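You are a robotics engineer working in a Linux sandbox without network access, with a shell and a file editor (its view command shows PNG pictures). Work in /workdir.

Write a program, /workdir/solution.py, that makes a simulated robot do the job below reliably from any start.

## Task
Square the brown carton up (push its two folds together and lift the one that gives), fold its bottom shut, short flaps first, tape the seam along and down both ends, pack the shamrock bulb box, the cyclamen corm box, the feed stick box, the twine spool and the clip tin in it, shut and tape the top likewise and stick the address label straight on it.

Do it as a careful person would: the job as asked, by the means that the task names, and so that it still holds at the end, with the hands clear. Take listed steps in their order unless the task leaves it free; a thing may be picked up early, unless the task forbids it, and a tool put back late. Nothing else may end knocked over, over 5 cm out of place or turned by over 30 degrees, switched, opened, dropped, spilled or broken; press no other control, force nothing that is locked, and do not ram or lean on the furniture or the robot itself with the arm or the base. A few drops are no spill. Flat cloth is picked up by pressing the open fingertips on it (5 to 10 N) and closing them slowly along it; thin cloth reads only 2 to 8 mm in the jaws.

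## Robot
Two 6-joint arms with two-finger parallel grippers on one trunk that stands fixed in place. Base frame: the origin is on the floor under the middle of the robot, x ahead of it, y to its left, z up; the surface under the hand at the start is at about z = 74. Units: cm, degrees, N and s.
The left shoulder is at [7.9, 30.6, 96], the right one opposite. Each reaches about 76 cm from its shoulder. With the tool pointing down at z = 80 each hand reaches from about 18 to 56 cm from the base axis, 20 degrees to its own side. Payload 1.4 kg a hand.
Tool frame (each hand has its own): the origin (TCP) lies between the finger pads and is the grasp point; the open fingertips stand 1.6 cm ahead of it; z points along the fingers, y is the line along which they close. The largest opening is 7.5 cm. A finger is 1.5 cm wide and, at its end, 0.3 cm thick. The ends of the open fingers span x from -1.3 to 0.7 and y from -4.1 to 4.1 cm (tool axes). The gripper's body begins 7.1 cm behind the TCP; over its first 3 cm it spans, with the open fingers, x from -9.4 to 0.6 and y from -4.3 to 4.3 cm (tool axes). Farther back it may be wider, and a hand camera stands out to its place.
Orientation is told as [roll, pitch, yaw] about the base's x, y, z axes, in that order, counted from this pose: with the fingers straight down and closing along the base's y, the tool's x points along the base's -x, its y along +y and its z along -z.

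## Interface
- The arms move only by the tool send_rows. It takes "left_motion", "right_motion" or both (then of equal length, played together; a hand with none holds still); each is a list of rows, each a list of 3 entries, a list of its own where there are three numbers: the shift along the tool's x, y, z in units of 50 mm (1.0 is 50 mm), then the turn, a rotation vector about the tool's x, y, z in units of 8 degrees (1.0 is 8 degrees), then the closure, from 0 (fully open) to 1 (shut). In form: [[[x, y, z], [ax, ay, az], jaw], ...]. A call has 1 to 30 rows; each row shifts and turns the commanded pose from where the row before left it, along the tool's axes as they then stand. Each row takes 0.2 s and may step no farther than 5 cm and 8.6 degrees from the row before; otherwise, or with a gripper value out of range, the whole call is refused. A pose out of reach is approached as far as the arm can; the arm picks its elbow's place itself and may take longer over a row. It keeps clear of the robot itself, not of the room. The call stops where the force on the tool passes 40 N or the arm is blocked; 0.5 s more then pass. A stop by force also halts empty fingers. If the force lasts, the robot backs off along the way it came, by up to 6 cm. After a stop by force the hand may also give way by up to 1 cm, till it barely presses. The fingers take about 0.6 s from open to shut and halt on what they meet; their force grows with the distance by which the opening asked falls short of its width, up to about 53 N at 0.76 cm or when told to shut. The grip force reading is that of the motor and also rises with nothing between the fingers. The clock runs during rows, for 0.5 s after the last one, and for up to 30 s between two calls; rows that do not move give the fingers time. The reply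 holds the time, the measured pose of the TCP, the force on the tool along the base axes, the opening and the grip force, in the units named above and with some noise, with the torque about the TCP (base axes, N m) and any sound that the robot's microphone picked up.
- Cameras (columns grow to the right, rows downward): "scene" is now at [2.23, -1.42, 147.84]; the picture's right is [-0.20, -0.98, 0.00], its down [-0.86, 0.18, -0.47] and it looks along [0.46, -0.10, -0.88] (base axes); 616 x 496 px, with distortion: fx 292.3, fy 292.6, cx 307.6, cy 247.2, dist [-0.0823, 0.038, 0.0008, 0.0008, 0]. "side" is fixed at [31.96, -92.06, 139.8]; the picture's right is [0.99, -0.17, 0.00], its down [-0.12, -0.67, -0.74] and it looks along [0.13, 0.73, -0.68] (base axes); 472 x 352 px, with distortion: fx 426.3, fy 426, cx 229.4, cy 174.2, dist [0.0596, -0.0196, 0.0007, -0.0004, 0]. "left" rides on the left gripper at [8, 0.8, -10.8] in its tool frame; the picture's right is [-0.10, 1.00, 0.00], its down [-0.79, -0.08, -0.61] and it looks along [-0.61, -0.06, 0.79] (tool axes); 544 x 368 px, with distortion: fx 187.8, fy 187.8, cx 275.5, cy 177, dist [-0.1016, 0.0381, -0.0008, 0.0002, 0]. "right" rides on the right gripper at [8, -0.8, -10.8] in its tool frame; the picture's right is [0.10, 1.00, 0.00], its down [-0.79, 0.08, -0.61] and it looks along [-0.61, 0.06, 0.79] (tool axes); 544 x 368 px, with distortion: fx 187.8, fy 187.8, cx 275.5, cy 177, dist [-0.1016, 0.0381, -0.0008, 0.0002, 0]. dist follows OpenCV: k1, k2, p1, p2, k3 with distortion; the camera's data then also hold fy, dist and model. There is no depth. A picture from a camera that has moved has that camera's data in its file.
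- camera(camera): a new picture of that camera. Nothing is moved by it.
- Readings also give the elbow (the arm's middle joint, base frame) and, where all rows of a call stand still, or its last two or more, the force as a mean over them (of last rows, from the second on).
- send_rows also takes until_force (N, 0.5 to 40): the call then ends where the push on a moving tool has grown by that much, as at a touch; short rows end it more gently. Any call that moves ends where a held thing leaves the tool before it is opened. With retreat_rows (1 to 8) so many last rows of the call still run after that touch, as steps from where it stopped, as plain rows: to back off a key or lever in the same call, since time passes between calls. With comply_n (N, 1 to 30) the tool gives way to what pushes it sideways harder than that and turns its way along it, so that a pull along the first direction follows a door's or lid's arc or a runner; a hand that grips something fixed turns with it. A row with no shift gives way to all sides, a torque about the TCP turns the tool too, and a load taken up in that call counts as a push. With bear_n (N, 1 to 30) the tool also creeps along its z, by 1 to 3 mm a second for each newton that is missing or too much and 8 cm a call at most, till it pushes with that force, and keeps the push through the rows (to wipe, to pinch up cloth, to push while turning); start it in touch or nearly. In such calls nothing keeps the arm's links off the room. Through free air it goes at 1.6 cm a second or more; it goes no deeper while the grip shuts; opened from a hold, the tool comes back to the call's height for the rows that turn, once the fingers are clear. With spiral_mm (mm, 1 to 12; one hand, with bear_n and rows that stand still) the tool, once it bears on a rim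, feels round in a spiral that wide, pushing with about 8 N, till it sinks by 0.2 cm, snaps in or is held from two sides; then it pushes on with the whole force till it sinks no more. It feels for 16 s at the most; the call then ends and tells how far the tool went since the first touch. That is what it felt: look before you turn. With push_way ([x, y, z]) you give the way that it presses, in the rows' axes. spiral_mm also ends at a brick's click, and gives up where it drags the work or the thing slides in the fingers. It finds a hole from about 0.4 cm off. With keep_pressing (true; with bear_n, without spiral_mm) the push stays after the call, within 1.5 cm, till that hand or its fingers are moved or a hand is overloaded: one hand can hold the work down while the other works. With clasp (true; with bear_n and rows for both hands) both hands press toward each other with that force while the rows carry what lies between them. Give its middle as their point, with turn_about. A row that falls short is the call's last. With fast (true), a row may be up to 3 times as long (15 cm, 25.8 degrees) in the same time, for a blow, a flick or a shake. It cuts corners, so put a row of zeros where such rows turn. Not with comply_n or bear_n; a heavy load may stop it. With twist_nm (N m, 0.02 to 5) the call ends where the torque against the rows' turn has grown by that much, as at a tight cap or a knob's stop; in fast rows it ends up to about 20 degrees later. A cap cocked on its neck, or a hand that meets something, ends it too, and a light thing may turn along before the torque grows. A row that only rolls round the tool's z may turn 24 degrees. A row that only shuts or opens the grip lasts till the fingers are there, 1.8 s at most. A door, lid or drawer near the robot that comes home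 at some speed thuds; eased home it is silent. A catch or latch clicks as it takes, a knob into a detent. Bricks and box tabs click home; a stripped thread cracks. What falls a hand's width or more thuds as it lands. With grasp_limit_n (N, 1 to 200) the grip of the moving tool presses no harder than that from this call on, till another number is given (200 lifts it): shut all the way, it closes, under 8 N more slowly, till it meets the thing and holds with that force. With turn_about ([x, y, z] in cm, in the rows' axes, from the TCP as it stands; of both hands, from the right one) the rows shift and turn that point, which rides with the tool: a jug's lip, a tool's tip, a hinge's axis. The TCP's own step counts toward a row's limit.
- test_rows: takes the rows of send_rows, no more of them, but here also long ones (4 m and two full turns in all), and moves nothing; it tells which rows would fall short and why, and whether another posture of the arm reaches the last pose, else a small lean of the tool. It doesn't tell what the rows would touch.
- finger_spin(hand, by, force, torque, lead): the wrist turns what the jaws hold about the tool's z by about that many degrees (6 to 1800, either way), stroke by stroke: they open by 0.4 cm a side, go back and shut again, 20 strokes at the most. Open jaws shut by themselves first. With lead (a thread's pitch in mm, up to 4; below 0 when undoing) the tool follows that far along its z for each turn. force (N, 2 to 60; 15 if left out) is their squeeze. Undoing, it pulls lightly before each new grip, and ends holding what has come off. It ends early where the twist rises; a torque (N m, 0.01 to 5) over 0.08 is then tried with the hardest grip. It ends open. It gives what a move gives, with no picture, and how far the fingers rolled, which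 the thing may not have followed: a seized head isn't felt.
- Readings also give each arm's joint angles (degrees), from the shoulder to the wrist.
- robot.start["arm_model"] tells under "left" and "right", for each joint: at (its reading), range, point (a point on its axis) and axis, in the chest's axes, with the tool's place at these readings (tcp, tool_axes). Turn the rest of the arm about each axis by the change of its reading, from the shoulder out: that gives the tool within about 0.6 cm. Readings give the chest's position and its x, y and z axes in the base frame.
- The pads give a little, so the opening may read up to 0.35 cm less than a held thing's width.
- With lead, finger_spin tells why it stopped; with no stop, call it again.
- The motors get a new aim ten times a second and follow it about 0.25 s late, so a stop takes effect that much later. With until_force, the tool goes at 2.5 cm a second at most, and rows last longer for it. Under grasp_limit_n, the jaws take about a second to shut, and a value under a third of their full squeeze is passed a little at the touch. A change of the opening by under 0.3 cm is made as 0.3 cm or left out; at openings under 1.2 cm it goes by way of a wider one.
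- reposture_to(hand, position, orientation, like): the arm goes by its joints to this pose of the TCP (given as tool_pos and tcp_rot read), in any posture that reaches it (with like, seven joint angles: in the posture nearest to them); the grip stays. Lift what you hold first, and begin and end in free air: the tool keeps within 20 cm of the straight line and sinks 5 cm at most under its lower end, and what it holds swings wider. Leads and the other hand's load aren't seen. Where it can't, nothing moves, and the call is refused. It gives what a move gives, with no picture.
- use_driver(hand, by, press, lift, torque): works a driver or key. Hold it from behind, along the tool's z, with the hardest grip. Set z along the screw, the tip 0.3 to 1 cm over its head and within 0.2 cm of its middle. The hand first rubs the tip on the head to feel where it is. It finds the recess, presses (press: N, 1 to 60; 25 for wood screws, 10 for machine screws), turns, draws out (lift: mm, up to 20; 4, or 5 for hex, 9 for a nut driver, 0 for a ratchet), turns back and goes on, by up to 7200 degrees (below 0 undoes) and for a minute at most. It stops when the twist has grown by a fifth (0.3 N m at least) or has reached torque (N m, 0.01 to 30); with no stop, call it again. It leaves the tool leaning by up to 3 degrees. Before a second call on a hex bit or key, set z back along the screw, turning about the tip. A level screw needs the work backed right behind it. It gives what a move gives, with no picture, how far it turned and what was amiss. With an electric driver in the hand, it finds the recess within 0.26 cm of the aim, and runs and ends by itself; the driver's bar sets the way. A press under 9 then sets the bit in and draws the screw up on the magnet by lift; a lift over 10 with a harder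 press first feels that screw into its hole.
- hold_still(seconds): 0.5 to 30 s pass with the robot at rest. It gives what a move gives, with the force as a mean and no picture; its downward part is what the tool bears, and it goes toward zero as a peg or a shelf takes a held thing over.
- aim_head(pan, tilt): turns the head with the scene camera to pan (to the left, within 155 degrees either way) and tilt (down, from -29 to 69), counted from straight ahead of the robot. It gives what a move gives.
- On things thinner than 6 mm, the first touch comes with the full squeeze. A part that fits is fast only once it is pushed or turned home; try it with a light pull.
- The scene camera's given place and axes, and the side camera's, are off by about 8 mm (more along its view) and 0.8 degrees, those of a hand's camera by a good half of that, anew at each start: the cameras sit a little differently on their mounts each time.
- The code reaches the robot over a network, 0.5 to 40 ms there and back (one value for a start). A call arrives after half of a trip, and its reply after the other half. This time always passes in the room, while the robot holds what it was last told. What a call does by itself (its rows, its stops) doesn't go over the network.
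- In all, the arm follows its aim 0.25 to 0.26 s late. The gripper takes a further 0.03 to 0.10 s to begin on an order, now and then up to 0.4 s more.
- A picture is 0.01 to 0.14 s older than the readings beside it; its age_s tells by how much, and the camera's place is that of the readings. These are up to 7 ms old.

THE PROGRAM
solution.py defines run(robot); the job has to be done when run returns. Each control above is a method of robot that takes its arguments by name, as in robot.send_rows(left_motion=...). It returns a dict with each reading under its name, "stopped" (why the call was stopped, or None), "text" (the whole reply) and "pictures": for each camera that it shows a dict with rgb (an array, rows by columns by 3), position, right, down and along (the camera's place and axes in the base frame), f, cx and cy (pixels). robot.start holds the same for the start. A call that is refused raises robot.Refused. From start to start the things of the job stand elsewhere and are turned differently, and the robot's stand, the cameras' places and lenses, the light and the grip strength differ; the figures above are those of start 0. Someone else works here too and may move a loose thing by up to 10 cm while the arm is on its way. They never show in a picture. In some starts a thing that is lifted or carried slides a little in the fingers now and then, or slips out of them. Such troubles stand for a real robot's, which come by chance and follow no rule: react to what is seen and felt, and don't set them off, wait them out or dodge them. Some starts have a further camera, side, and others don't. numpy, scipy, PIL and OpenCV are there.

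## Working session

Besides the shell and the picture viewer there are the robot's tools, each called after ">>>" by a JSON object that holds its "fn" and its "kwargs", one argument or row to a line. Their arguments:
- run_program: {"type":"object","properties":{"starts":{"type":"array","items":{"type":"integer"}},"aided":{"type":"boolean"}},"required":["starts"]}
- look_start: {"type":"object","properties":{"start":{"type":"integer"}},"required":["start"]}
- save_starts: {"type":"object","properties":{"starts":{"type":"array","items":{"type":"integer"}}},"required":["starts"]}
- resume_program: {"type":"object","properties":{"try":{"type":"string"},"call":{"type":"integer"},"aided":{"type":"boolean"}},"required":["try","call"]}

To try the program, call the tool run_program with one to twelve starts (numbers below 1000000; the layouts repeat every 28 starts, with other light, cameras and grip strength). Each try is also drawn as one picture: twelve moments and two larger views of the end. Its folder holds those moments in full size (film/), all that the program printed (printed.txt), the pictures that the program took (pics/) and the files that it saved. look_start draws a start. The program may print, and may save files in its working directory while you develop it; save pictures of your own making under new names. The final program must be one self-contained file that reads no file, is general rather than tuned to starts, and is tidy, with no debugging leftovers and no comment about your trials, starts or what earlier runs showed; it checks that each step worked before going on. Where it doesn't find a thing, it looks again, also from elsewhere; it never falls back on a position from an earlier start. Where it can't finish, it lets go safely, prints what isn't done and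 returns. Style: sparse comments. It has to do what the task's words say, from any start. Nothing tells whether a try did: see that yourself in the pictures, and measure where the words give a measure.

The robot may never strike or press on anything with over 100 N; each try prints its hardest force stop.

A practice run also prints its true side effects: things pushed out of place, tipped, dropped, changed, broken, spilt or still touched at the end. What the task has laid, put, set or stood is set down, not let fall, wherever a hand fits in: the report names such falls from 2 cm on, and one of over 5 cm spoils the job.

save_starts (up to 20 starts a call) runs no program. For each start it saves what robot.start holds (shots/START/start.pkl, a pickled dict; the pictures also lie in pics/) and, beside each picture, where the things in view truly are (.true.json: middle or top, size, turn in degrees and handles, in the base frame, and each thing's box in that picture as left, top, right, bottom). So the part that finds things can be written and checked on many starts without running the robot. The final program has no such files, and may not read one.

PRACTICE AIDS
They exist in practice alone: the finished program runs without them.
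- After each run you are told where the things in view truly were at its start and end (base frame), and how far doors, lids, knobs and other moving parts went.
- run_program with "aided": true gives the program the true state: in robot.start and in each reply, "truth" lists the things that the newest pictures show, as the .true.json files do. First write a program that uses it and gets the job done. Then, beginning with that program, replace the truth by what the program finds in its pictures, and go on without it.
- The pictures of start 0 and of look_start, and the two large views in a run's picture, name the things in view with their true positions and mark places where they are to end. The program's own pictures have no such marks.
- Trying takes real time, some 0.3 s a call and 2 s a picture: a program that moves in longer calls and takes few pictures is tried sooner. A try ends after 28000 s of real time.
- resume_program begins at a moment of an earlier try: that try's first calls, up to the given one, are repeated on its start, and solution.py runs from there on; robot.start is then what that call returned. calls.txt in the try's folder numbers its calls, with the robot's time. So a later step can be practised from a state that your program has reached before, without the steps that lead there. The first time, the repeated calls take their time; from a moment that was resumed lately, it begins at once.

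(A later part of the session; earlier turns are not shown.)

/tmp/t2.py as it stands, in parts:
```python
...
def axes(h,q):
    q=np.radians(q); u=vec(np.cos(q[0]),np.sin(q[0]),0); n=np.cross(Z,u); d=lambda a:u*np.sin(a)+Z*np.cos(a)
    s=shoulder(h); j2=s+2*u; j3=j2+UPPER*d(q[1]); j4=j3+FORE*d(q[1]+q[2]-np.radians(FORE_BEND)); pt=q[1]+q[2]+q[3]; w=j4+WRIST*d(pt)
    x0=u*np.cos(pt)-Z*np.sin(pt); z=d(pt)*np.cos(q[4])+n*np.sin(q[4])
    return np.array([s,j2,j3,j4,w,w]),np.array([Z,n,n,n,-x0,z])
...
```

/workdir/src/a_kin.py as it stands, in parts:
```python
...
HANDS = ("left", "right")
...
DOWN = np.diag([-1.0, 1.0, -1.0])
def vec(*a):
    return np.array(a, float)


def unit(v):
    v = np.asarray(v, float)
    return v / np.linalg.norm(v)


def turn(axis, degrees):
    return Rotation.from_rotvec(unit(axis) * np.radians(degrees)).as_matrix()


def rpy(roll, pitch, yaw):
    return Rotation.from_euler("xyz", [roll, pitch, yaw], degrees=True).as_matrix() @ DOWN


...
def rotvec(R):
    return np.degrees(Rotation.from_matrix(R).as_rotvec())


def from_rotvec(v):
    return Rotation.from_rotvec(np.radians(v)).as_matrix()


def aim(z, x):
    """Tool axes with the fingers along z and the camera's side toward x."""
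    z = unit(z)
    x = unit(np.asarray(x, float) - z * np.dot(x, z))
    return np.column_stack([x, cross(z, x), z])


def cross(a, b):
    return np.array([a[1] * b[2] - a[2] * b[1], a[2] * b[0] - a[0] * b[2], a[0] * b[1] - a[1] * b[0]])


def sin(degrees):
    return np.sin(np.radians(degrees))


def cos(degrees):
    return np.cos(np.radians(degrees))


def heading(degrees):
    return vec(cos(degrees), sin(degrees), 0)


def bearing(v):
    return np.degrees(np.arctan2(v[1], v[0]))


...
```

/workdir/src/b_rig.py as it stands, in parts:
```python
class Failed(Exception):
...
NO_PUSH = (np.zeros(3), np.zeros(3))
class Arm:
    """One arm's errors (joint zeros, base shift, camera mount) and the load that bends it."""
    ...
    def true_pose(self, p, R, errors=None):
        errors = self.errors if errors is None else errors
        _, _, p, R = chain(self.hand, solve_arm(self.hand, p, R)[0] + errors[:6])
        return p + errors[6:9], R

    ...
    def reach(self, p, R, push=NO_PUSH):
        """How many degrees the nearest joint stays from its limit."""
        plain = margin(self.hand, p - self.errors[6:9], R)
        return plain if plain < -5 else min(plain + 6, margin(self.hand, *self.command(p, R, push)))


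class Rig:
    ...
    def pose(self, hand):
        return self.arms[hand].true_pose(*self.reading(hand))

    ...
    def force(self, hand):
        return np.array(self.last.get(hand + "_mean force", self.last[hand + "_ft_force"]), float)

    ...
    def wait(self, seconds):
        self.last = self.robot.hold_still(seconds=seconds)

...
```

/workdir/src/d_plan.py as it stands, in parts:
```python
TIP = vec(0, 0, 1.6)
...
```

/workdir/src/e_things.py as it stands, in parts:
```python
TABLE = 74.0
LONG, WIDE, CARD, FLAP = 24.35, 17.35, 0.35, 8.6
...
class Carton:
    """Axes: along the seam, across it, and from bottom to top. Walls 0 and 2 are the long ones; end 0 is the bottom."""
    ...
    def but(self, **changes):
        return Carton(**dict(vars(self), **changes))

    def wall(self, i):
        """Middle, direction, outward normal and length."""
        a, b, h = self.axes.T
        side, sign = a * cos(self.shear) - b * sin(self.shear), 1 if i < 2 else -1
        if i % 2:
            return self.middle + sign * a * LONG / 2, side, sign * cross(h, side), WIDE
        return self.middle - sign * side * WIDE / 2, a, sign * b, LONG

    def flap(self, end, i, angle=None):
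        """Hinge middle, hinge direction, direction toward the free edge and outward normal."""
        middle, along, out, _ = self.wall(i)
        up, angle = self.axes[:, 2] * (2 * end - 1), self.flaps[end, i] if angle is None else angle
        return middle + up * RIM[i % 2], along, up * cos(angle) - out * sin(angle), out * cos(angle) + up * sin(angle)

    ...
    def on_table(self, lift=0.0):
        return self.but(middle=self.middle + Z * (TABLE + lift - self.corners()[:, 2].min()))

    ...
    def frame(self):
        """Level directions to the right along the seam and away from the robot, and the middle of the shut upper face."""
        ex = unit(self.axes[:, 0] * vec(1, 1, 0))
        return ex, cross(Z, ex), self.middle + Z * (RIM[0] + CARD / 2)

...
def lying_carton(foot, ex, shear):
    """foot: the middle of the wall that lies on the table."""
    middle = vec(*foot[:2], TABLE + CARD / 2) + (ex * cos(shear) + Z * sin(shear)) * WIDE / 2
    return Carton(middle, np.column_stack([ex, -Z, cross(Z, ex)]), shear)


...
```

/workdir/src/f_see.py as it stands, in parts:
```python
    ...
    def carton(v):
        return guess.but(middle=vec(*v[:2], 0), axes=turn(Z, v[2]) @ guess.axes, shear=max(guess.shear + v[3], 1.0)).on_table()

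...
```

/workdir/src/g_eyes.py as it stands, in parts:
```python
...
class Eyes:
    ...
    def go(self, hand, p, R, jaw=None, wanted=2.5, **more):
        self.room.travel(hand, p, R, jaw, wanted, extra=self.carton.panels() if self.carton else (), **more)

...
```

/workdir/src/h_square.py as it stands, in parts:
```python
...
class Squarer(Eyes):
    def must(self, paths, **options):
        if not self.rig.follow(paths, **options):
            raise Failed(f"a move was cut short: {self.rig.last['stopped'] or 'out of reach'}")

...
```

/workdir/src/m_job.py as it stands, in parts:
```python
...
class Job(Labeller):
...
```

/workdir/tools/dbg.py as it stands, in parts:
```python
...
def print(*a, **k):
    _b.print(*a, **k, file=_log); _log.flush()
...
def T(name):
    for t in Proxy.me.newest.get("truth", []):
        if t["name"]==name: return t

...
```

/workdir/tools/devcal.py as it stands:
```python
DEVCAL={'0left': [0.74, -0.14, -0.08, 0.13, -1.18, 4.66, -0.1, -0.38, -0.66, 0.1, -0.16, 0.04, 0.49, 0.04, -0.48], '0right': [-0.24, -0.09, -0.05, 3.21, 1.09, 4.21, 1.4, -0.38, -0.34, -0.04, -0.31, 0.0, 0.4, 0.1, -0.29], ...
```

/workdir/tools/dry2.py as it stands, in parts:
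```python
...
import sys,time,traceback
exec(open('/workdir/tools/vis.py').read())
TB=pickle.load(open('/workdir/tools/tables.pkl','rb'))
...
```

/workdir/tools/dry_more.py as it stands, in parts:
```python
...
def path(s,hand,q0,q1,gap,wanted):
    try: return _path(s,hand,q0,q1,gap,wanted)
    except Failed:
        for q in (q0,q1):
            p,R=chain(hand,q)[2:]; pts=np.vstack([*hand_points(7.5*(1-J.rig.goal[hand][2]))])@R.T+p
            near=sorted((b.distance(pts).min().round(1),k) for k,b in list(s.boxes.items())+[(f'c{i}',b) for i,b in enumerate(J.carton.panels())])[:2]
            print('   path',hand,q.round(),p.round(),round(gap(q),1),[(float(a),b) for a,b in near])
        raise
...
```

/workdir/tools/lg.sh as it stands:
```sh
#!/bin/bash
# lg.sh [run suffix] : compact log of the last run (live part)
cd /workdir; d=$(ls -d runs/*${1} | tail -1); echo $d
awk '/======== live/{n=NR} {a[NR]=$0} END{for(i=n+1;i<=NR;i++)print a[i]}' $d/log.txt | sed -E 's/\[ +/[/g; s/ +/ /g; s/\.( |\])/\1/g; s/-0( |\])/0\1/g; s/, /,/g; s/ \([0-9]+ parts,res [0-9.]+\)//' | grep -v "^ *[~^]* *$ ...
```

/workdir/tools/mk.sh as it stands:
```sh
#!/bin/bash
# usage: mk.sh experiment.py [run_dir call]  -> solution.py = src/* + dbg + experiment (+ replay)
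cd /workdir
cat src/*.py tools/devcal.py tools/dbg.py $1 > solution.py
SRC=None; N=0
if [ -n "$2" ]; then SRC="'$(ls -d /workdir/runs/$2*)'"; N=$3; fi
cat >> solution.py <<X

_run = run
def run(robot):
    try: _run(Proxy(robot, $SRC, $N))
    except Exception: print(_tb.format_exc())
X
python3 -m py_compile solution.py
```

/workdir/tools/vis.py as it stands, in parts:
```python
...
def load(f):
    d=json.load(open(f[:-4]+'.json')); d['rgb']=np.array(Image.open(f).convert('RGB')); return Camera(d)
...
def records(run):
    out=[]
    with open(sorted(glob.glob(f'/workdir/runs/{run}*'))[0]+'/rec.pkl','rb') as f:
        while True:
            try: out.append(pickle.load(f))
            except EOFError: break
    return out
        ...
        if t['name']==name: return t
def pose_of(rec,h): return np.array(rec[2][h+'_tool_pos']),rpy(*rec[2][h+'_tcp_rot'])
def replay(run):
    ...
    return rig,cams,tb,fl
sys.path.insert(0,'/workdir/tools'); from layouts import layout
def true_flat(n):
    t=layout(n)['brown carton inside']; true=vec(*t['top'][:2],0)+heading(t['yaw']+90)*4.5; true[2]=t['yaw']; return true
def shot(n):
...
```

```bash
cd /workdir; cat > tools/rollfit.py <<'E'
import sys
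exec(open('/workdir/tools/vis.py').read())
sys.path.insert(0,'/workdir/tools')
run=sys.argv[1]; R=records(run)
import glob
st=pickle.load(open(sorted(glob.glob(f'/workdir/runs/{run}*/state*.pkl'),key=lambda f:int(f.split('state')[-1][:-4]))[-1],'rb'))
arms={h:Arm(h) for h in HANDS}
for h in HANDS: arms[h].errors=st['rig']['arms'][h]['errors']
W=('front','right','back','left')
def fit(tr,guess):
    obs=[];a=90;fl=np.zeros((2,4))
    for t in tr:
        w=t['name'].split()
        if t['name']=='brown carton': obs.append((None,0,t['centre']))
        elif 'carton' in w and w[-1]=='wall': obs.append((None,W.index(w[2]),t['centre'])); a=180-t['now'] if w[2]=='back' else t['now']
        elif 'carton' in w and w[-1]=='flap': e=int(w[3]=='top'); fl[e,W.index(w[2])]=t['now']; obs.append((e,W.index(w[2]),t['pivot']))
    def make(x): return Carton(guess.middle+x[:3],from_rotvec(x[3:6])@guess.axes,a,fl)
    def f(x):
        c=make(x); return np.r_[np.concatenate([(c.wall(i)[0] if e is None else c.flap(e,i)[0])-p for e,i,p in obs]),x*.002]
    r=least_squares(f,np.zeros(6)); return make(r.x),len(obs),np.abs(r.fun).max()
c=lying_carton(vec(47,-17,74),heading(-90),90)
for i in eval(sys.argv[2]):
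    r=R[i][2]; c,n,res=fit(r['truth'],c)
    s=f"{i} mid{c.middle.round(1)} roll {np.degrees(np.arctan2(c.axes[2,2],-c.axes[2,1])):.0f} way {bearing(c.axes[:,0]):.0f} tilt {np.degrees(np.arcsin(c.axes[2,0])):.0f} sh{c.shear:.0f} n{n}"
    for h in HANDS:
        p,A=arms[h].true_pose(np.array(r[h+'_tool_pos']),rpy(*r[h+'_tcp_rot']))
        s+=f" | {h[0]} tip{((p+A@TIP-c.middle)@c.axes).round(1)} z{(A[:,2]@c.axes).round(2)} x{(A[:,0]@c.axes).round(1)}"
    print(s.replace('  ',' ').replace('[ ','['))
E
python3 tools/rollfit.py 085 "[108,109,130,131,132,133,134,135,155,156,157,179,180,181,182]"
```

```text
108 mid[46.9 -16.5 82.9] roll 0 way -90 tilt -0 sh88 n9 | l tip[-11.9 -4.7 -1.4] z[1.  0.03 -0.09] x[0.1 -0.  1. ] | r tip[13. -4.2 -0.8] z[-0.87 0.45 0.19] x[0.4 0.9 -0.2]
109 mid[45.1 -17.4 82.8] roll 0 way -102 tilt -0 sh81 n9 | l tip[-11. -12.3 -1.3] z[0.98 0.03 0.2 ] x[-0.2 0.5 0.9] | r tip[8.5 -12.6  4.5] z[-0.95 0.32 0.02] x[0.3 0.9 -0.1]
130 mid[46.9 -17.1 82.9] roll -0 way -89 tilt -0 sh88 n9 | l tip[-11.9 -4.8 -1.4] z[0.99 0.02 -0.11] x[0.1 -0.  1. ] | r tip[12.9 -4.4 -1.1] z[-0.9  0.33 0.28] x[0.1 0.8 -0.6]
131 mid[47.1 -17.  88.4] roll -25 way -88 tilt -4 sh92 n9 | l tip[-12.2 -4.9 -1.7] z[1.  -0.04 0. ] x[0. 0.1 1. ] | r tip[12.3 -6.7 -2.5] z[-0.87 0.19 0.46] x[0.1 1. -0.3]
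132 mid[49. -17.1 89.5] roll -31 way -95 tilt -7 sh99 n9 | l tip[-12.8 -4.9 -2.8] z[0.99 -0.08 0.11] x[-0.1 0.5 0.9] | r tip[11.5 -7.4 -2.5] z[-0.88 0.23 0.41] x[0.2 1. -0.2]
133 mid[50.4 -17.3 88.7] roll -39 way -94 tilt 0 sh92 n9 | l tip[-12.3 -4.5 -3. ] z[0.98 0.11 0.14] x[-0.2 0.7 0.7] | r tip[12.4 -3.2 -1.2] z[-0.93 0.07 0.36] x[0.1 1. -0. ]
134 mid[50.6 -17.3 88.7] roll -39 way -94 tilt 0 sh91 n9 | l tip[-12.2 -4.3 -2.8] z[0.97 0.18 0.19] x[-0.3 0.7 0.7] | r tip[12.5 -3.1 -1.1] z[-0.95 0.03 0.32] x[0. 1. -0.]
135 mid[52.4 -16.7 82.8] roll 0 way -93 tilt -0 sh86 n9 | l tip[-12.2 -5.5 -2.1] z[0.94 0.35 0.02] x[-0.3 0.9 -0. ] | r tip[13.3 -6. -1.1] z[-0.93 0.3  0.22] x[0.1 0.7 -0.7]
155 mid[46.9 -16.9 82.9] roll -0 way -91 tilt -0 sh88 n9 | l tip[-11.9 -4.8 -1.4] z[1.  0.02 -0.06] x[0.1 -0.  1. ] | r tip[13. -4.3 -0.5] z[-0.92 0.3  0.27] x[-0.3 -0.1 -0.9]
156 mid[46.5 -16.9 88.8] roll -31 way -89 tilt -2 sh90 n9 | l tip[-12.1 -4.9 -1.5] z[1.  -0.01 0.01] x[-0. -0. 1.] | r tip[12.8 -5.9 -1.9] z[-0.88 0.12 0.45] x[-0.4 0.4 -0.8]
157 mid[41.3 -18.  89.9] roll -48 way -101 tilt 0 sh88 n9 | l tip[-12.5 -7.8 -1.3] z[0.98 -0.06 0.17] x[-0.2 0.2 1. ] | r tip[7.9 -11.3  2.1] z[-0.95 0.11 0.28] x[-0.1 0.6 -0.8]
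179 mid[46.3 -16.8 82.9] roll 0 way -93 tilt -0 sh88 n9 | l tip[-11.9 -4.9 -1.2] z[1.  0.02 -0.04] x[0. -0. 1.] | r tip[13. -4.4 -0.4] z[-0.88 0.44 0.17] x[-0.2 -0.1 -1. ]
180 mid[46.5 -16.7 88.9] roll -28 way -92 tilt -4 sh94 n9 | l tip[-12.3 -4.9 -1.4] z[1.  -0.06 0.01] x[-0. 0. 1.] | r tip[12.4 -6.4 -1.7] z[-0.86 0.26 0.44] x[-0.3 0.4 -0.9]
181 mid[46.8 -17.  90.5] roll -46 way -94 tilt -4 sh95 n9 | l tip[-12.5 -4.8 -1.9] z[1.  -0.06 0.08] x[-0.1 0.2 1. ] | r tip[12.2 -6.7 -1.7] z[-0.9  0.08 0.44] x[-0.3 0.7 -0.7]
182 mid[50.6 -16.9 87.9] roll -89 way -59 tilt -1 sh54 n9 | l tip[-9.3 -4.3 -3.8] z[0.79 0.59 0.16] x[-0.1 -0.1 1. ] | r tip[8.9 5.8 -4.1] z[-0.65 -0.69 0.3 ] x[-0.7 0.7 -0.1]
```

```bash
cd /workdir; ls runs | tail -32 | tr '\n' ' '; grep -n "carry" runs/069*/log.txt | grep -v "go<" | cut -c1-150 | head -30; cat tools/grip.py | head -40
```

```text
057_start2 057_start20 057_start23 057_start9 058_start4 059_start4 060_start4 061_start4 062_start4 063_start4 064_start4 065_start4 066_start4 067_start4 068_start4 069_start4 070_start4 071_start4 072_start4 073_start4 074_start4 075_start4 076_start4 077_start4 078_start4 079_start4 080_start4 081_start4 082_start4 083_start4 084_start4 085_start4 45:#93 SEE carry<open_up carton [ 49.8 -13.9  82.8] way -94.5 shear 88 fits 0.70/0.03
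47:#94 243s carry<open_up | l p[49.2  0.5 85.8] e[-0.1  0.3  0.4] a1 F[-3.  1. -1.] o5.6 | r p[ 46.6 -27.5  85.7] e[ 0.2 -0.4 -0.2] a1 F[ 0. -3. -1.] 
48:#95 244s carry<open_up | l p[48.9  0.2 85.8] e[-0.3 -0.   0.4] a1 F[2. 9. 2.] o5.6 | r p[ 46.5 -27.3  85.8] e[ 0.1 -0.2 -0.1] a0 F[-2. -8.  0.] o0.
49:#96 250s carry<open_up | l p[43.  -2.8 91.6] e[-0.6  0.   0.2] a2 F[-3.  8.  2.] o5.6 | r p[ 47.4 -30.   91.7] e[ 0.2 -0.1 -0.1] a1 F[ 1. -8.  0.] 
50:#97 252s carry<open_up | l p[43.  -2.9 89.9] e[-0.5 -0.1  0.6] a2 F[-6. 12.  3.] o5.6 | r p[ 47.7 -30.1  90.2] e[ 0.5 -0.2  0.7] a2 F[ 2. -8.  2.] 
51:#98 253s carry<open_up | l p[43.2 -2.7 89.8] e[-0.3  0.2  0.5] a1 F[ 0. -0. -0.] o5.63 | r p[ 47.7 -30.4  89.9] e[ 0.5 -0.5  0.3] a2 F[0. 1. 1.] o0
52:#99 255s carry<open_up | l p[42.8  0.6 89.3] e[-0.2 -0.  -0.2] a0 F[ 2. -1. -1.] o5.63 | r p[ 48.  -33.5  89.9] e[ 0.1 -0.1  0.1] a0 F[-0.  2.  0.]
53:#100 SEE carry<open_up carton [ 43.1 -17.5  87.7] way -77.2 shear 90 fits 0.46/0.06
87:#129 SEE carry<fetch_gun carton [ 42.8 -17.9  87.7] way -76.6 shear 90 fits 0.68/0.05
89:#130 341s carry<fetch_gun | l p[39.3 -4.1 88.4] e[-0.2  0.4  0.1] a1 F[-1.  2.  0.] o5.63 | r p[ 45.4 -31.6  88.1] e[ 0.3 -0.3 -0.2] a0 F[ 3. -4. -
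90:#131 342s carry<fetch_gun | l p[39.4 -4.2 88.3] e[-0.2  0.3  0. ] a0 F[-3.  9.  0.] o5.63 | r p[ 45.3 -31.4  88.2] e[ 0.2 -0.1 -0.1] a0 F[ 3. -9. -
91:#132 344s carry<fetch_gun | l p[35.6 -5.2 90.1] e[-0.2  0.3 -0.2] a1 F[-3.  6. -1.] o5.63 | r p[ 49.9 -28.8  90.7] e[ 0.  -0.1  0.4] a0 F[ 2. -6.  
92:#133 346s carry<fetch_gun | l p[35.6 -5.4 88.6] e[-0.2  0.1  0.6] a1 F[-3.  4.  1.] o5.63 | r p[ 50.  -28.8  88.5] e[ 0.2 -0.2  0.4] a0 F[ 3. -5.  
93:#134 347s carry<fetch_gun | l p[35.5 -5.2 88.1] e[-0.2  0.3  0.1] a0 F[0. 1. 0.] o5.63 | r p[ 50.1 -29.   88.1] e[ 0.2 -0.4  0. ] a1 F[-4.  4.  1.]
94:#135 349s carry<fetch_gun | l p[33.5 -2.5 88. ] e[-0.3  0.1 -0.2] a1 F[ 0. -2. -2.] o5.63 | r p[ 52.  -31.5  88.4] e[0.2 0.  0.1] a0 F[-4.  4.  0.]
95:#136 SEE carry<fetch_gun carton [ 44.4 -16.3  87.7] way -54.6 shear 90 fits 0.60/0.03
exec(open('tools/vis.py').read()); exec(open('tools/devcal.py').read())
recs=records('019'); arm=Arm('right'); arm.errors=np.array(DEVCAL['4right']); ims=[]
for i,r in enumerate(recs):
    if r[0]=='camera':
        c=cam_of(r); p,R=arm.true_pose(*pose_of(recs[i-1],'right'))
        v=R.T@unit(p-R[:,2]*8-c.pos); ax=0 if abs(v[1])>abs(v[0]) else 1
        off=0 if ax==0 else -2
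        e=R[:,ax]; o=p+R[:,2]*4-e*12+(R[:,0]*off)
        im=ortho(c,o,-R[:,2],e,30,24,0.06).copy()
        for z in range(0,-26,-5): cv2.line(im,(int((4-z)/.06),0),(int((4-z)/.06),12),(255,255,0)); cv2.putText(im,str(z),(int((4-z)/.06),24),0,.4,(255,255,0))
        for u in range(-10,11,5): cv2.line(im,(0,int((u+12)/.06)),(12,int((u+12)/.06)),(255,255,0)); cv2.putText(im,'xy'[ax]+str(u),(14,int((u+12)/.06)+4),0,.4,(255,255,0))
        cv2.circle(im,(int(4/.06),200),2,(255,0,0),-1)
        print(v); ims.append((255*(im/255)**.55).astype(np.uint8))
Image.fromarray(np.vstack([np.hstack(ims[:2]),np.hstack(ims[2:4])])).save('v/a.png')
```

```bash
cd /workdir; python3 tools/rollfit.py 069 "[95,96,97,98,131,132,133]"; echo; grep -n "carry" runs/081*/log.txt | grep -v "go<" | cut -c1-150 | tail -8; for i in 059 060 061 062 063 064 065 066 067 068 070 071 072 073 074 075 076 077 078 079 080 082 083; do echo -n "$i:$(grep -c 'carry' runs/${i}*/log.txt) "; done; grep -l -i "clasp\|roll" exp/e*.py
```

```text
95 mid[49.9 -13.4 82.9] roll 0 way -95 tilt -0 sh88 n9 | l tip[-11.9 -2.9 -2. ] z[1.  0.03 0.06] x[-0.1 -0.  1. ] | r tip[12.9 -2.4 -1.3] z[-0.76 0.38 0.52] x[-0.2 0.6 -0.8]
96 mid[43. -16.6 89.2] roll -90 way -77 tilt -1 sh86 n9 | l tip[-11.9 -2.8 -2. ] z[0.99 0.07 0.11] x[-0.1 -0.  1. ] | r tip[13.1 -2.5 -2.1] z[-0.61 -0.7  0.37] x[-0.4 0.7 0.6]
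97 mid[43.2 -16.7 87.7] roll -90 way -77 tilt -0 sh86 n9 | l tip[-11.9 -2.8 -2. ] z[0.99 0.08 0.13] x[-0.1 -0.  1. ] | r tip[13.1 -2.5 -2. ] z[-0.61 -0.71 0.35] x[-0.4 0.7 0.6]
98 mid[43.3 -16.7 87.6] roll -90 way -77 tilt 0 sh86 n9 | l tip[-12.1 -2.9 -1.9] z[0.99 0.07 0.14] x[-0.1 -0.  1. ] | r tip[13.4 -2.4 -1.7] z[-0.61 -0.71 0.35] x[-0.4 0.7 0.6]
131 mid[42.9 -17.4 87.6] roll -90 way -76 tilt -0 sh90 n9 | l tip[-12.2  0.1 -0.1] z[0.94 0.01 0.34] x[-0.3 -0.  0.9] | r tip[12.9 0.2 0.1] z[-0.75 -0.54 0.38] x[-0.6 0.8 -0.2]
132 mid[44.6 -15.7 87.6] roll -90 way -56 tilt 0 sh90 n9 | l tip[-12.2  1.7 -1.9] z[0.94 0.01 0.35] x[-0.3 -0.  0.9] | r tip[12.9 1.7 -2.5] z[-0.52 -0.76 0.38] x[-0.8 0.5 -0.2]
133 mid[44.7 -15.9 87.6] roll -90 way -56 tilt -0 sh90 n9 | l tip[-12.3  1.6 -0.4] z[0.94 0.01 0.33] x[-0.3 -0.  0.9] | r tip[12.9 1.6 -0.3] z[-0.52 -0.76 0.38] x[-0.9 0.5 -0.2]

61:#192 517s carry<turn_over | l p[39.6 -2.9 87.9] e[-0.4  0.4  0.1] a1 F[-2.  2.  1.] o5.63 | r p[ 54.7 -26.5  88.3] e[ 0.3 -0.4 -0.1] a0 F[ 6. -4. -
62:#193 519s carry<turn_over | l p[39.7 -3.  87.9] e[-0.2  0.3  0.1] a1 F[-6.  8.  1.] o5.63 | r p[ 54.5 -26.3  88.7] e[ 0.1 -0.2  0.2] a0 F[ 4. -7. -
63:#194 524s carry<turn_over | l p[35.5 -6.7 92.3] e[ 1.  -1.9  4.1] a9 F[ 0. -1.  2.] o5.63 | r p[ 45.3 -27.1  89.5] e[-1.3  2.3  1.3] a7 F[ 2. -1.  
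64:#195 526s carry<turn_over | l p[35.7 -6.8 90.1] e[ 1.2 -2.   4.1] a9 F[ 0. -1.  1.] o5.63 | r p[ 45.3 -27.2  87.3] e[-1.3  2.2  1.3] a7 F[-1.  0.  
65:#196 527s carry<turn_over | l p[34.4 -4.8 86.4] e[-0.1 -0.   0.5] a1 F[-2.  2.  2.] o5.63 | r p[ 46.6 -29.3  86.3] e[0.1 0.1 0.4] a0 F[ 3. -3. -1.]
66:#197 529s carry<turn_over | l p[32.6 -1.6 85.9] e[-0.2  0.1 -0.2] a1 F[ 2. -2. -1.] o5.63 | r p[ 48.3 -32.4  86.6] e[0.2 0.  0.4] a1 F[ 2. -4. -0.]
77:    self.carry(self.pack_spot, way, 90, (2.7 * upward, height))
79:  File "solution.py", line 1304, in carry
059:0 060:0 061:0 062:0 063:0 064:0 065:0 066:0 067:17 068:0 070:3 071:10 072:0 073:0 074:0 075:10 076:6 077:0 078:0 079:0 080:0 082:14 083:15 exp/e11.py
exp/e12.py
exp/e20.py
exp/e21.py
exp/e24.py
exp/e25.py
exp/e28.py
```

```bash
cd /workdir; cat exp/x2.py | tail -32; W=200 tools/lg.sh 083_start4 | grep -v " go<" | cut -c1-170 | head -40; python3 tools/rollfit.py 083 "range(193,203)"
```

```text
        r=call(**k)
        if name!='camera':
            e=extra(r)
            if e or r.get('stopped'): print(f"     >> #{self.n}",r.get('stopped') or '',e[:300])
        return r
    return _c
Proxy.__getattr__=_loud
UPTO=99
def run(robot):
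    job=Job(robot); first=load_job(job) if robot.source else 0
    for i,(name,step) in enumerate(job.steps()):
        if i<first: continue
        save_job(job,i)
        if i>=UPTO: break
        print(f"=== STEP {i} {name} at call {Proxy.me.n} clock {job.rig.last['clock']:.0f} cpu {_time.process_time():.0f}")
        step()
    print(f"=== DONE at call {Proxy.me.n} clock {job.rig.last['clock']:.0f}")
_m=Squarer.must
def _must(self,paths,**o):
    if o.get('spin')==4 and len(paths)==2 and Proxy.me.n>=193:
        def mix(a,b,s): return (a[0]+(b[0]-a[0])*s,a[1]@from_rotvec(rotvec(a[1].T@b[1])*s),b[2],(a[3][0]+(b[3][0]-a[3][0])*s,TIP))
        for k in (0,1,2,2.2,2.4,2.6,2.8,3):
            _m(self,{h:[mix(paths[h][int(k)],paths[h][int(k)+1],k%1)] for h in HANDS},**o)
            if k>=2: self.rig.look('side')
            W={w:np.array(T('brown carton'+w)['centre']) for w in ('',' back wall',' left wall',' right wall') if T('brown carton'+w)}
            try:
                m=(W['']+W[' back wall'])/2; a=unit(m-W[' left wall']); b=unit(W[' back wall']-m); A=np.array([a,b,cross(a,b)])
                print('   mid',m.round(1),'a',a.round(2),'b',b.round(2),*[f"{h} {(A@(p+R@TIP-m)).round(1)} n{(R.T@a).round(2)}" for h in HANDS for p,R in [self.rig.pose(h)]])
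            except Exception as e: print(W)
        raise Failed('end')
    return _m(self,paths,**o)
Squarer.must=_must
runs/083_start4
#196 526s carry<turn_over | l p[38.4 -3.2 93.3] e[-0.2 0.3 -0.7] a1 F[-2 5 -3] o5.63 | r p[52.3 -27.1 93.8] e[0.1 -0.1 -0.5] a1 F[11 -10 0] o0.0
 mid [43.6 -16 91 ] a [0.54 -0.84 -0.05] b [0.76 0.45 0.47] left [-12.3 2.2 0.4] n[-0.45 0.01 0.89] right [12.9 3.6 1.3] n[-0.7 -0.39 -0.6 ]
#198 529s carry<turn_over | l p[38.2 -3.3 93.4] e[-0.2 0.3 -0.7] a1 F[-1 6 -1] o5.63 | r p[52.1 -27.2 93.9] e[0.2 -0.1 -0.4] a1 F[6 -7 -2] o0.0
 mid [43.6 -16 90.9] a [0.54 -0.84 -0.04] b [0.74 0.43 0.52] left [-12.3 2.2 0.4] n[-0.44 0 0.9 ] right [12.9 3.5 1.3] n[-0.69 -0.39 -0.6 ]
#200 530s carry<turn_over | l p[38.1 -3.3 93.4] e[-0.1 0.3 -0.7] a1 F[-3 7 -2] o5.63 | r p[51.8 -27.5 93.9] e[0.1 -0.2 -0.5] a1 F[11 -10 0] o0.0
 mid [43.4 -16.1 90.8] a [0.53 -0.85 -0.05] b [0.72 0.41 0.56] left [-12.4 2.3 0.3] n[-0.43 0.01 0.9 ] right [12.9 3.5 1.3] n[-0.69 -0.41 -0.6 ]
#202 531s carry<turn_over | l p[38 -3.3 93.9] e[0 0.3 -0.3] a0 F[-4 6 -1] o5.63 | r p[51.6 -27.5 93.9] e[0.1 -0.1 -0.5] a1 F[6 -7 0] o0.0
 mid [43 -16.5 90.2] a [0.55 -0.83 0 ] b [0.66 0.43 0.62] left [-12.3 3.8 1.1] n[-0.47 0 0.88] right [12.9 3.7 1.1] n[-0.7 -0.36 -0.61]
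#204 532s carry<turn_over | l p[37.9 -3.6 94.2] e[0 0.1 -0.1] a0 F[4 -1 -2] o5.63 | r p[51.2 -27.5 94.3] e[0.1 -0.1 -0.2] a0 F[3 -4 -1] o0.0
 mid [36.4 -19.8 87.2] a [0.47 -0.88 0 ] b [0.34 0.17 0.92] left [-12.2 9.2 -5.4] n[-0.4 -0.04 0.92] right [12.7 10 -7.1] n[-0.64 -0.38 -0.67]
#206 533s carry<turn_over | l p[39.2 -4.4 95.9] e[1.4 -0.6 1.5] a6 F[5 -1 -2] o5.63 | r p[49.5 -25.2 95.1] e[-1.4 2.3 0.6] a7 F[1 0 0] o0.0
 mid [25.6 -22.6 82 ] a [0.17 -0.98 0.08] b [-0.4 -0.01 0.92] left [-13 6.6 -21 ] n[-0.17 -0.31 0.93] right [6.2 1.9 -26.5] n[-0.33 -0.28 -0.9 ]
Traceback (most recent call last):
 File "solution.py",line 2102,in run
 try: _run(Proxy(robot,'/workdir/runs/082_start4',196))
 File "solution.py",line 2082,in run
 step()
 File "solution.py",line 1827,in turn_over
 self.carry(self.pack_spot,way,90,(2.7 * upward,height))
 File "solution.py",line 1300,in carry
 self.must({h: paths[h][1:-1] for h in HANDS},step=1.0,spin=4)
 File "solution.py",line 2096,in _must
 raise Failed('end')
<run_path>.Failed: end
193 mid[45.2 -15.9 87.6] roll -90 way -54 tilt -0 sh89 n9 | l tip[-12.5 -2.2 -0.2] z[0.79 0.61 0.02] x[-0.6 0.8 0. ] | r tip[12.8 -2.4 -0.3] z[-0.57 -0.66 0.48] x[-0.8 0.6 -0. ]
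194 mid[45.1 -16.  88.3] roll -91 way -55 tilt -1 sh89 n9 | l tip[-12.4 -2.2 -0.3] z[0.82 0.58 0.01] x[-0.6 0.8 0. ] | r tip[12.8 -2.6 -1.8] z[-0.58 -0.66 0.48] x[-0.8 0.7 0. ]
195 mid[44.5 -16.  90.3] roll -77 way -56 tilt -2 sh89 n10 | l tip[-12.4 -2.2 -0.3] z[0.87 0.49 0.01] x[-0.5 0.9 0. ] | r tip[12.9 -2.8 -1.4] z[-0.59 -0.54 0.6 ] x[-0.7 0.7 -0.1]
196 mid[43.7 -16.  90.9] roll -62 way -58 tilt -3 sh89 n9 | l tip[-12.3 -2.3 -0.4] z[0.9 0.44 0.01] x[-0.4 0.9 0. ] | r tip[12.9 -3.5 -1.3] z[-0.6 -0.36 0.72] x[-0.7 0.7 -0.2]Traceback (most recent call last):
  File "/workdir/tools/rollfit.py", line 26, in <module>
    p,A=arms[h].true_pose(np.array(r[h+'_tool_pos']),rpy(*r[h+'_tcp_rot']))
                                   ~^^^^^^^^^^^^^^^
KeyError: 'left_tool_pos'
```

```bash
cd /workdir; cp exp/job.py exp/x2.py; cat >> exp/x2.py <<'E'
_carry=Squarer.carry
def _c(self,place,way,roll=0,lift=1.2):
    if not roll: return _carry(self,place,way,roll,lift)
    rig,room=self.rig,self.room; c=self.carton.but(shear=90.).on_table(); ex,ey,_=c.frame()
    def state(tag):
        W={w:np.array(T('brown carton'+w)['centre']) for w in (' left wall',' right wall') if T('brown carton'+w)}
        print(tag,*[f"{h[0]} ez{(rig.pose(h)[0]-rig.goal[h][0])[2]:.1f} F{rig.force(h).round(0)} tipz{(rig.pose(h)[0]+rig.pose(h)[1]@TIP)[2]:.1f}" for h in HANDS],[float(v[2]) for v in W.values()])
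    def lean(side,tilt,toward,spin):
        n=ex*side; z=n*cos(tilt)+toward*sin(tilt); e=toward*cos(tilt)-n*sin(tilt)
        return aim(z,turn(z,spin)@e)
    trials=[(8.5,(0,0,.25),(28,-Z,0,1)),(14,(0,0,.25),(28,-Z,0,1)),(14,(20,0,.25),(28,-Z,0,.25)),(14,(35,0,.25),(45,-Z,0,.25)),(14,(0,0,1),(45,-Z,0,1)),(14,(20,0,1),(30,-Z,60,1)),(14,(35,0,1),(45,-Z,70,1))]
    for F,(lt,ls,lj),(rt,rw,rs,rj) in trials:
        RL=lean(1,lt,ey,ls) if lj<1 else lean(1,lt,-Z,ls); RR=lean(-1,rt,unit(rw+ey*.6) if rs==0 and rj==1 else rw,rs)
        if rj<1: RR=lean(-1,rt,unit(-Z+ey*.8),0)
        if lj<1: RL=lean(1,lt,unit(-Z*1.+ey*.5),0) if lt else RL
        tips={h:c.middle+ex*s*(LONG+CARD)/2+Z*3.5 for h,s in zip(HANDS,(-1,1))}
        P={h:(tips[h]-R@TIP,R) for h,R in zip(HANDS,(RL,RR))}; J=dict(left=lj,right=rj); S=dict(left=1,right=-1)
        print('--- F',F,'left',lt,lj,'right',rt,rs,rj,'margins',[round(rig.arms[h].reach(*P[h])) for h in HANDS],'n',[(P[h][1].T@ex*S[h]).round(2) for h in HANDS])
        for h in HANDS: self.go(h,P[h][0]-ex*S[h]*3,P[h][1],J[h])
        self.must({h:[P[h]] for h in HANDS},step=.7)
        self.must({h:[(None,None,None,(ex*S[h]*F*k/4,TIP)) for k in range(1,5)] for h in HANDS})
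        self.must({h:[(P[h][0]+Z*3,),()] for h in HANDS},step=.5); state('up  ')
        rig.wait(3); state('wait')
        self.must({h:[(P[h][0]-Z*0,),()] for h in HANDS},step=.5); state('down')
        self.must({h:[(P[h][0]-Z*4,),()] for h in HANDS},step=.5); state('push')
        self.must({h:[(P[h][0]-Z*1.5,)] for h in HANDS},step=.5)
        self.must({h:[(None,None,None,(ex*S[h]*F*k/4,TIP)) for k in (3,2,1,0)] for h in HANDS})
        self.must({h:[(P[h][0]-ex*S[h]*3,)] for h in HANDS},step=.8)
    raise Failed('end')
Squarer.carry=_c
E
tools/mk.sh exp/x2.py 085 102
```

```text
(no output)
```

>>> {"fn": "resume_program", "kwargs": {
  "try": "085_start4",
  "call": 13,
  "aided": true
}}

```text
start 4: the program ran to its end; ended at 203 s after 78 calls; force stops 0; side effects: none; picture: runs/086_start4/film.png
truly, at the start (base frame, cm): brown carton middle [49.5, -6.5, 74.2], turned -90.0 degrees; shamrock bulb box middle [50.2, 33.1, 76.0], turned 86.0 degrees; brown carton inside top [45.0, -6.5, 82.8], turned -90.0 degrees; cyclamen corm box middle [58.4, 27.0, 76.0], turned 121.0 degrees; feed stick box middle [41.2, 25.3, 75.2], turned 130.0 degrees; twine spool middle [69.4, 27.5, 75.9], turned 145.0 degrees; clip tin middle [39.6, 13.8, 75.5], turned -174.0 degrees; address label middle [59.0, 14.0, 81.5], turned -90.0 degrees; brown carton front bottom flap middle [40.1, -6.5, 74.2], turned to 0.0 degrees (shut 90.0, open 0.0); brown carton left bottom flap middle [40.5, -3.0, 74.9], turned to 0.0 degrees (shut 90.0, open 0.0); brown carton back bottom flap middle [40.1, -23.5, 75.2], turned to 0.0 degrees (shut 90.0, open 0.0); brown carton left wall middle [49.5, -3.0, 74.9], turned to 2.0 degrees (shut 90.0, open 0.0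); brown carton right bottom flap middle [40.5, -27.0, 74.5], turned to -0.0 degrees (shut 90.0, open 0.0); brown carton back wall middle [49.5, -23.5, 75.2], turned to 178.0 degrees (shut 90.0, open 0.0); spider plantlet middle [49.9, 73.3, 79.8], turned 90.0 degrees; brown carton right wall middle [49.5, -27.0, 74.5], turned to 2.0 degrees (shut 90.0, open 0.0)
truly, at the end (base frame, cm): brown carton middle [49.5, -6.5, 74.2], turned -90.0 degrees; shamrock bulb box middle [50.2, 33.1, 76.0], turned 86.0 degrees; brown carton inside top [45.0, -6.5, 82.8], turned -90.0 degrees; cyclamen corm box middle [58.4, 27.0, 76.0], turned 121.0 degrees; feed stick box middle [41.2, 25.3, 75.2], turned 130.0 degrees; twine spool middle [69.4, 27.5, 75.9], turned 145.0 degrees; clip tin middle [39.6, 13.8, 75.5], turned -174.0 degrees; address label middle [59.0, 14.0, 81.5], turned -90.0 degrees; brown carton left bottom flap middle [40.5, -3.0, 74.9], turned to 0.0 degrees (shut 90.0, open 0.0); brown carton front bottom flap middle [40.1, -6.5, 74.2], turned to 0.0 degrees (shut 90.0, open 0.0); brown carton left wall middle [49.5, -3.0, 74.9], turned to 2.0 degrees (shut 90.0, open 0.0); brown carton back bottom flap middle [40.1, -23.5, 75.2], turned to 0.0 degrees (shut 90.0, open 0.0); brown carton right bottom flap middle [40.5, -27.0, 74.5], turned to -0.0 degrees (shut 90.0, open 0.0); brown carton back wall middle [49.5, -23.5, 75.2], turned to 178.0 degrees (shut 90.0, open 0.0); brown carton left top flap middle [58.5, -3.0, 74.9], turned to 0.0 degrees (shut 90.0, open 0.0); brown carton front top flap middle [58.9, -6.5, 74.2], turned to 0.0 degrees (shut 90.0, open 0.0)
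truly, parts that move: brown carton front bottom flap turns from 90 (shut) to 0 (open) degrees: 0 at the start, 0 to 0 on the way, 0 at the end; brown carton left bottom flap turns from 90 (shut) to 0 (open) degrees: 0 at the start, 0 to 0 on the way, 0 at the end; brown carton back bottom flap turns from 90 (shut) to 0 (open) degrees: 0 at the start, 0 to 0 on the way, 0 at the end; brown carton left wall turns from 90 (shut) to 0 (open) degrees: 2 at the start, 2 to 2 on the way, 2 at the end; brown carton right bottom flap turns from 90 (shut) to 0 (open) degrees: -0 at the start, -0 to -0 on the way, -0 at the end; brown carton back wall turns from 90 (shut) to 0 (open) degrees: 178 at the start, 178 to 178 on the way, 178 at the end; brown carton right wall turns from 90 (shut) to 0 (open) degrees: 2 at the start, 2 to 2 on the way, 2 at the end; brown carton left top flap turns from 90 (shut) to 0 (open) degrees: 0 at the start, 0 to 0 on the way, 0 at the end
```

>>> {"fn": "resume_program", "kwargs": {
  "try": "085_start4",
  "call": 102,
  "aided": true
}}

```text
start 4: the program ran to its end; ended at 422 s after 78 calls; force stops 0; side effects: none; picture: runs/087_start4/film.png
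truly, at the start (base frame, cm): brown carton middle [49.5, -6.5, 74.2], turned -90.0 degrees; shamrock bulb box middle [50.2, 33.1, 76.0], turned 86.0 degrees; brown carton inside top [45.0, -6.5, 82.8], turned -90.0 degrees; cyclamen corm box middle [58.4, 27.0, 76.0], turned 121.0 degrees; feed stick box middle [41.2, 25.3, 75.2], turned 130.0 degrees; twine spool middle [69.4, 27.5, 75.9], turned 145.0 degrees; clip tin middle [39.6, 13.8, 75.5], turned -174.0 degrees; address label middle [59.0, 14.0, 81.5], turned -90.0 degrees; brown carton front bottom flap middle [40.1, -6.5, 74.2], turned to 0.0 degrees (shut 90.0, open 0.0); brown carton left bottom flap middle [40.5, -3.0, 74.9], turned to 0.0 degrees (shut 90.0, open 0.0); brown carton back bottom flap middle [40.1, -23.5, 75.2], turned to 0.0 degrees (shut 90.0, open 0.0); brown carton left wall middle [49.5, -3.0, 74.9], turned to 2.0 degrees (shut 90.0, open 0.0); brown carton right bottom flap middle [40.5, -27.0, 74.5], turned to -0.0 degrees (shut 90.0, open 0.0); brown carton back wall middle [49.5, -23.5, 75.2], turned to 178.0 degrees (shut 90.0, open 0.0); spider plantlet middle [49.9, 73.3, 79.8], turned 90.0 degrees; brown carton right wall middle [49.5, -27.0, 74.5], turned to 2.0 degrees (shut 90.0, open 0.0)
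truly, at the end (base frame, cm): brown carton middle [61.3, -13.8, 74.2], turned -82.0 degrees; shamrock bulb box middle [50.2, 33.1, 76.0], turned 86.0 degrees; brown carton inside top [56.9, -14.5, 82.8], turned -82.0 degrees; cyclamen corm box middle [58.4, 27.0, 76.0], turned 121.0 degrees; feed stick box middle [41.2, 25.3, 75.2], turned 130.0 degrees; twine spool middle [69.4, 27.5, 75.9], turned 145.0 degrees; clip tin middle [33.6, 18.4, 75.5], turned 6.0 degrees; address label middle [59.0, 14.0, 81.5], turned -90.0 degrees; brown carton left bottom flap middle [50.9, -4.1, 82.8], turned to 2.6 degrees (shut 90.0, open 0.0); brown carton right bottom flap middle [54.2, -27.1, 82.9], turned to 13.0 degrees (shut 90.0, open 0.0); brown carton left wall middle [59.8, -2.7, 82.8], turned to 83.6 degrees (shut 90.0, open 0.0); brown carton back bottom flap middle [52.3, -17.0, 91.4], turned to -0.1 degrees (shut 90.0, open 0.0); brown carton right wall middle [63.2, -26.8, 82.8], turned to 83.6 degrees (shut 90.0, open 0.0); red tape gun middle [50.4, -49.1, 76.9], turned 10.0 degrees; brown carton front bottom flap middle [52.0, -15.1, 74.2], turned to 0.3 degrees (shut 90.0, open 0.0); brown carton back wall middle [61.6, -15.7, 91.4], turned to 96.4 degrees (shut 90.0, open 0.0)
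truly, parts that move: brown carton front bottom flap turns from 90 (shut) to 0 (open) degrees: 0 at the start, -7.1 to 1.2 on the way, 0.3 at the end; brown carton left bottom flap turns from 90 (shut) to 0 (open) degrees: 0 at the start, 0 to 15.1 on the way, 2.6 at the end; brown carton back bottom flap turns from 90 (shut) to 0 (open) degrees: 0 at the start, -2.6 to 1.7 on the way, -0.1 at the end; brown carton left wall turns from 90 (shut) to 0 (open) degrees: 2 at the start, 2 to 107.8 on the way, 83.6 at the end; brown carton right bottom flap turns from 90 (shut) to 0 (open) degrees: -0 at the start, -0 to 27.2 on the way, 13 at the end; brown carton back wall turns from 90 (shut) to 0 (open) degrees: 178 at the start, 72.2 to 178 on the way, 96.4 at the end; brown carton right wall turns from 90 (shut) to 0 (open) degrees: 2 at the start, 2 to 107.8 on the way, 83.6 at the end; brown carton right top flap turns from 90 (shut) to 0 (open) degrees: -0 at the start, -0 to -0 on the way, -0 at the end
```

```bash
cd /workdir; W=200 tools/lg.sh | grep -v "^#" | cut -c1-170 | head -50
```

```text
runs/087_start4
 carton [46.8 -16.7 82.9] moved[0 0.4 0 ] turned[0 0 0] shear 88 flaps [[0,0,0,0],[0,0,0,1]]
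--- F 8.5 left 0 0.25 right 28 0 1 margins [1,-19] n [array([-0.,0.,1]),array([-0.47,0 ,0.88])]
up l ez-0.1 F[0 8 -1] tipz89.2 r ez-0.1 F[0 -7 -2] tipz89.2 [85.3,82.9]
wait l ez-0.1 F[0 8 -1] tipz89.3 r ez-0.1 F[0 -7 -1] tipz89.2 [85.3,82.9]
down l ez0.4 F[-1 8 1] tipz86.8 r ez0.3 F[-1 -6 1] tipz86.7 [82.9,82.9]
push l ez3.9 F[-1 9 6] tipz86.3 r ez0.5 F[0 -8 1] tipz82.9 [82.9,82.9]
--- F 14 left 0 0.25 right 28 0 1 margins [1,-19] n [array([-0.,0.,1]),array([-0.47,0 ,0.88])]
up l ez0.2 F[2 12 -2] tipz89.5 r ez0.0 F[1 -11 -1] tipz89.4 [85.5,82.9]
wait l ez0.2 F[1 12 0] tipz89.5 r ez0.1 F[0 -12 -1] tipz89.4 [85.5,82.9]
down l ez0.6 F[-2 13 2] tipz86.9 r ez0.7 F[1 -12 1] tipz87.0 [82.9,82.9]
push l ez4.1 F[-2 13 7] tipz86.5 r ez0.4 F[0 -13 0] tipz82.7 [82.9,82.9]
--- F 14 left 20 0.25 right 28 0 0.25 margins [36,-23] n [array([-0.34,0 ,0.94]),array([-0.47,0 ,0.88])]
up l ez0.1 F[2 12 -2] tipz89.5 r ez0.0 F[0 -12 1] tipz89.4 [82.8,86.1]
wait l ez0.1 F[1 13 -1] tipz89.5 r ez0.1 F[-1 -13 0] tipz89.4 [82.8,86.2]
down l ez2.9 F[-1 18 6] tipz89.3 r ez0.4 F[-2 -15 0] tipz86.8 [82.7,83.8]
push l ez6.4 F[-2 18 8] tipz89.0 r ez1.4 F[-2 -19 6] tipz83.9 [82.7,82.5]
--- F 14 left 35 0.25 right 45 0 0.25 margins [52,6] n [array([-0.57,0 ,0.82]),array([-0.71,0 ,0.71])]
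up l ez-0.1 F[-1 14 0] tipz89.2 r ez-0.3 F[1 -13 0] tipz89.1 [82.9,82.9]
wait l ez-0.1 F[0 14 -1] tipz89.2 r ez-0.2 F[0 -13 -1] tipz89.1 [82.9,82.9]
down l ez0.8 F[0 14 1] tipz87.2 r ez0.4 F[1 -14 1] tipz86.7 [82.9,82.9]
push l ez0.7 F[1 14 0] tipz83.1 r ez0.4 F[0 -14 0] tipz82.8 [82.9,82.9]
--- F 14 left 0 1 right 45 0 1 margins [15,6] n [array([0.,-0.,1]),array([-0.71,0 ,0.71])]
up l ez-0.7 F[2 11 -2] tipz88.7 r ez-0.2 F[-1 -11 0] tipz89.2 [84.1,84.1]
wait l ez-0.7 F[2 11 -2] tipz88.7 r ez-0.2 F[-1 -11 0] tipz89.2 [84.1,84.1]
down l ez0.5 F[-1 11 0] tipz86.8 r ez0.8 F[-2 -11 2] tipz87.3 [82.8,82.9]
push l ez2.1 F[-1 1 4] tipz84.5 r ez1.3 F[0 -1 1] tipz83.8 [82.9,82.9]
--- F 14 left 20 1 right 30 60 1 margins [27,-7] n [array([-0.34,0 ,0.94]),array([-0.25,0.43,0.87])]
up l ez1.1 F[-1 3 -1] tipz90.6 r ez1.7 F[2 -3 0] tipz91.2 [84.3,86.1]
wait l ez1.1 F[-1 3 -2] tipz90.6 r ez1.8 F[1 -4 0] tipz91.2 [84.3,86.1]
down l ez2.4 F[0 4 0] tipz88.9 r ez2.4 F[-2 -4 0] tipz88.9 [83.2,84.5]
push l ez3.2 F[-2 2 1] tipz85.7 r ez2.7 F[-1 -2 0] tipz85.2 [82.7,82.8]
--- F 14 left 35 1 right 45 70 1 margins [39,6] n [array([-0.57,0 ,0.82]),array([-0.24,0.66,0.71])]
up l ez0.2 F[-2 10 -1] tipz89.6 r ez1.3 F[5 -10 0] tipz90.8 [83.7,86.0]
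wait l ez0.2 F[-2 9 -2] tipz89.7 r ez1.3 F[4 -9 0] tipz90.8 [83.7,86.0]
down l ez2.0 F[-2 10 2] tipz88.4 r ez1.7 F[0 -9 0] tipz88.2 [83.1,83.9]
push l ez4.1 F[-3 8 4] tipz86.7 r ez2.2 F[2 -9 1] tipz84.7 [82.9,82.9]
Traceback (most recent call last):
 File "solution.py",line 2185,in run
 try: _run(Proxy(robot,'/workdir/runs/085_start4',102))
 File "solution.py",line 2150,in run
 step()
 File "solution.py",line 1874,in fold_bottom
 self.stand(BOTTOM_UP)
 File "solution.py",line 1870,in stand
 self.carry(spot,roll_way(spot),roll,2)
 File "solution.py",line 2180,in _c
 raise Failed('end')
<run_path>.Failed: end
```

```bash
cd /workdir; ls runs/085*/state* runs/084*/state*; cp exp/job.py exp/x2.py; cat >> exp/x2.py <<'E'
def _open(self):
    rig,room=self.rig,self.room
    def where(): 
        t=T('brown carton'); return np.array(t['centre']),t['yaw']
    grid=[(1,0,0)]+[(1,th,ph) for ph in (180,135,90,45,0) for th in (10,20,30,40,50)]+[(.25,0,0)]+[(.25,th,ph) for ph in (180,0) for th in (10,20,30,40)]
    for jaw,th,ph in grid:
        foot,way=where(); tip=vec(*foot[:2],TABLE+1.3)+heading(way)*9
        n=vec(sin(th)*cos(ph),sin(th)*sin(ph),cos(th))
        base=from_rotvec(unit(cross(n,Z)+1e-9)*th) if th else np.eye(3)
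        opts=[turn(Z,a)@DOWN@base for a in range(0,360,15)]
        R=max(opts,key=lambda R:min(rig.arms['right'].reach(tip-R@TIP,R),25)-np.linalg.norm(rotvec(R.T@rig.goal['right'][1]))/20)
        p=tip-R@TIP+Z*(0.6*sin(th)); f=unit(R[:,2]*vec(1,1,0)) if th else unit(R[:,0]*vec(1,1,0)); s=cross(Z,f)
        self.go('right',p+Z*3,R,jaw,1)
        self.must({'right':[(p,),(p,R,jaw,(-Z*5,TIP)),(p,R,jaw,(-Z*10,TIP))]},step=.7)
        out=f"jaw{jaw} th{th} ph{ph} n{(R.T@-Z).round(2)} m{rig.arms['right'].reach(p,R):.0f} Fz{rig.force('right')[2]:.0f}:"
        at=p
        for name,d in (('back',-f),('fwd',f),('side',s),('side',-s)):
            a=where()[0]; q=rig.pose('right')[0]; at=at+d*2
            self.must({'right':[(at,R,jaw,(d*3-Z*10,TIP)),()]},step=.6)
            out+=f" {name} {(where()[0]-a)@d:.1f}/{(rig.pose('right')[0]-q)@d:.1f} F{-rig.force('right')@d:.0f}"
        self.must({'right':[(p,R,jaw,NO_PUSH),(p+Z*3,)]},step=1.2)
        print('@',out)
    raise Failed('end')
Job.open_up=_open
E
tools/mk.sh exp/x2.py 084 47
```

```text
runs/084_start4/state0.pkl
runs/084_start4/state47.pkl
runs/084_start4/state89.pkl
runs/085_start4/state0.pkl
runs/085_start4/state47.pkl
runs/085_start4/state89.pkl
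```

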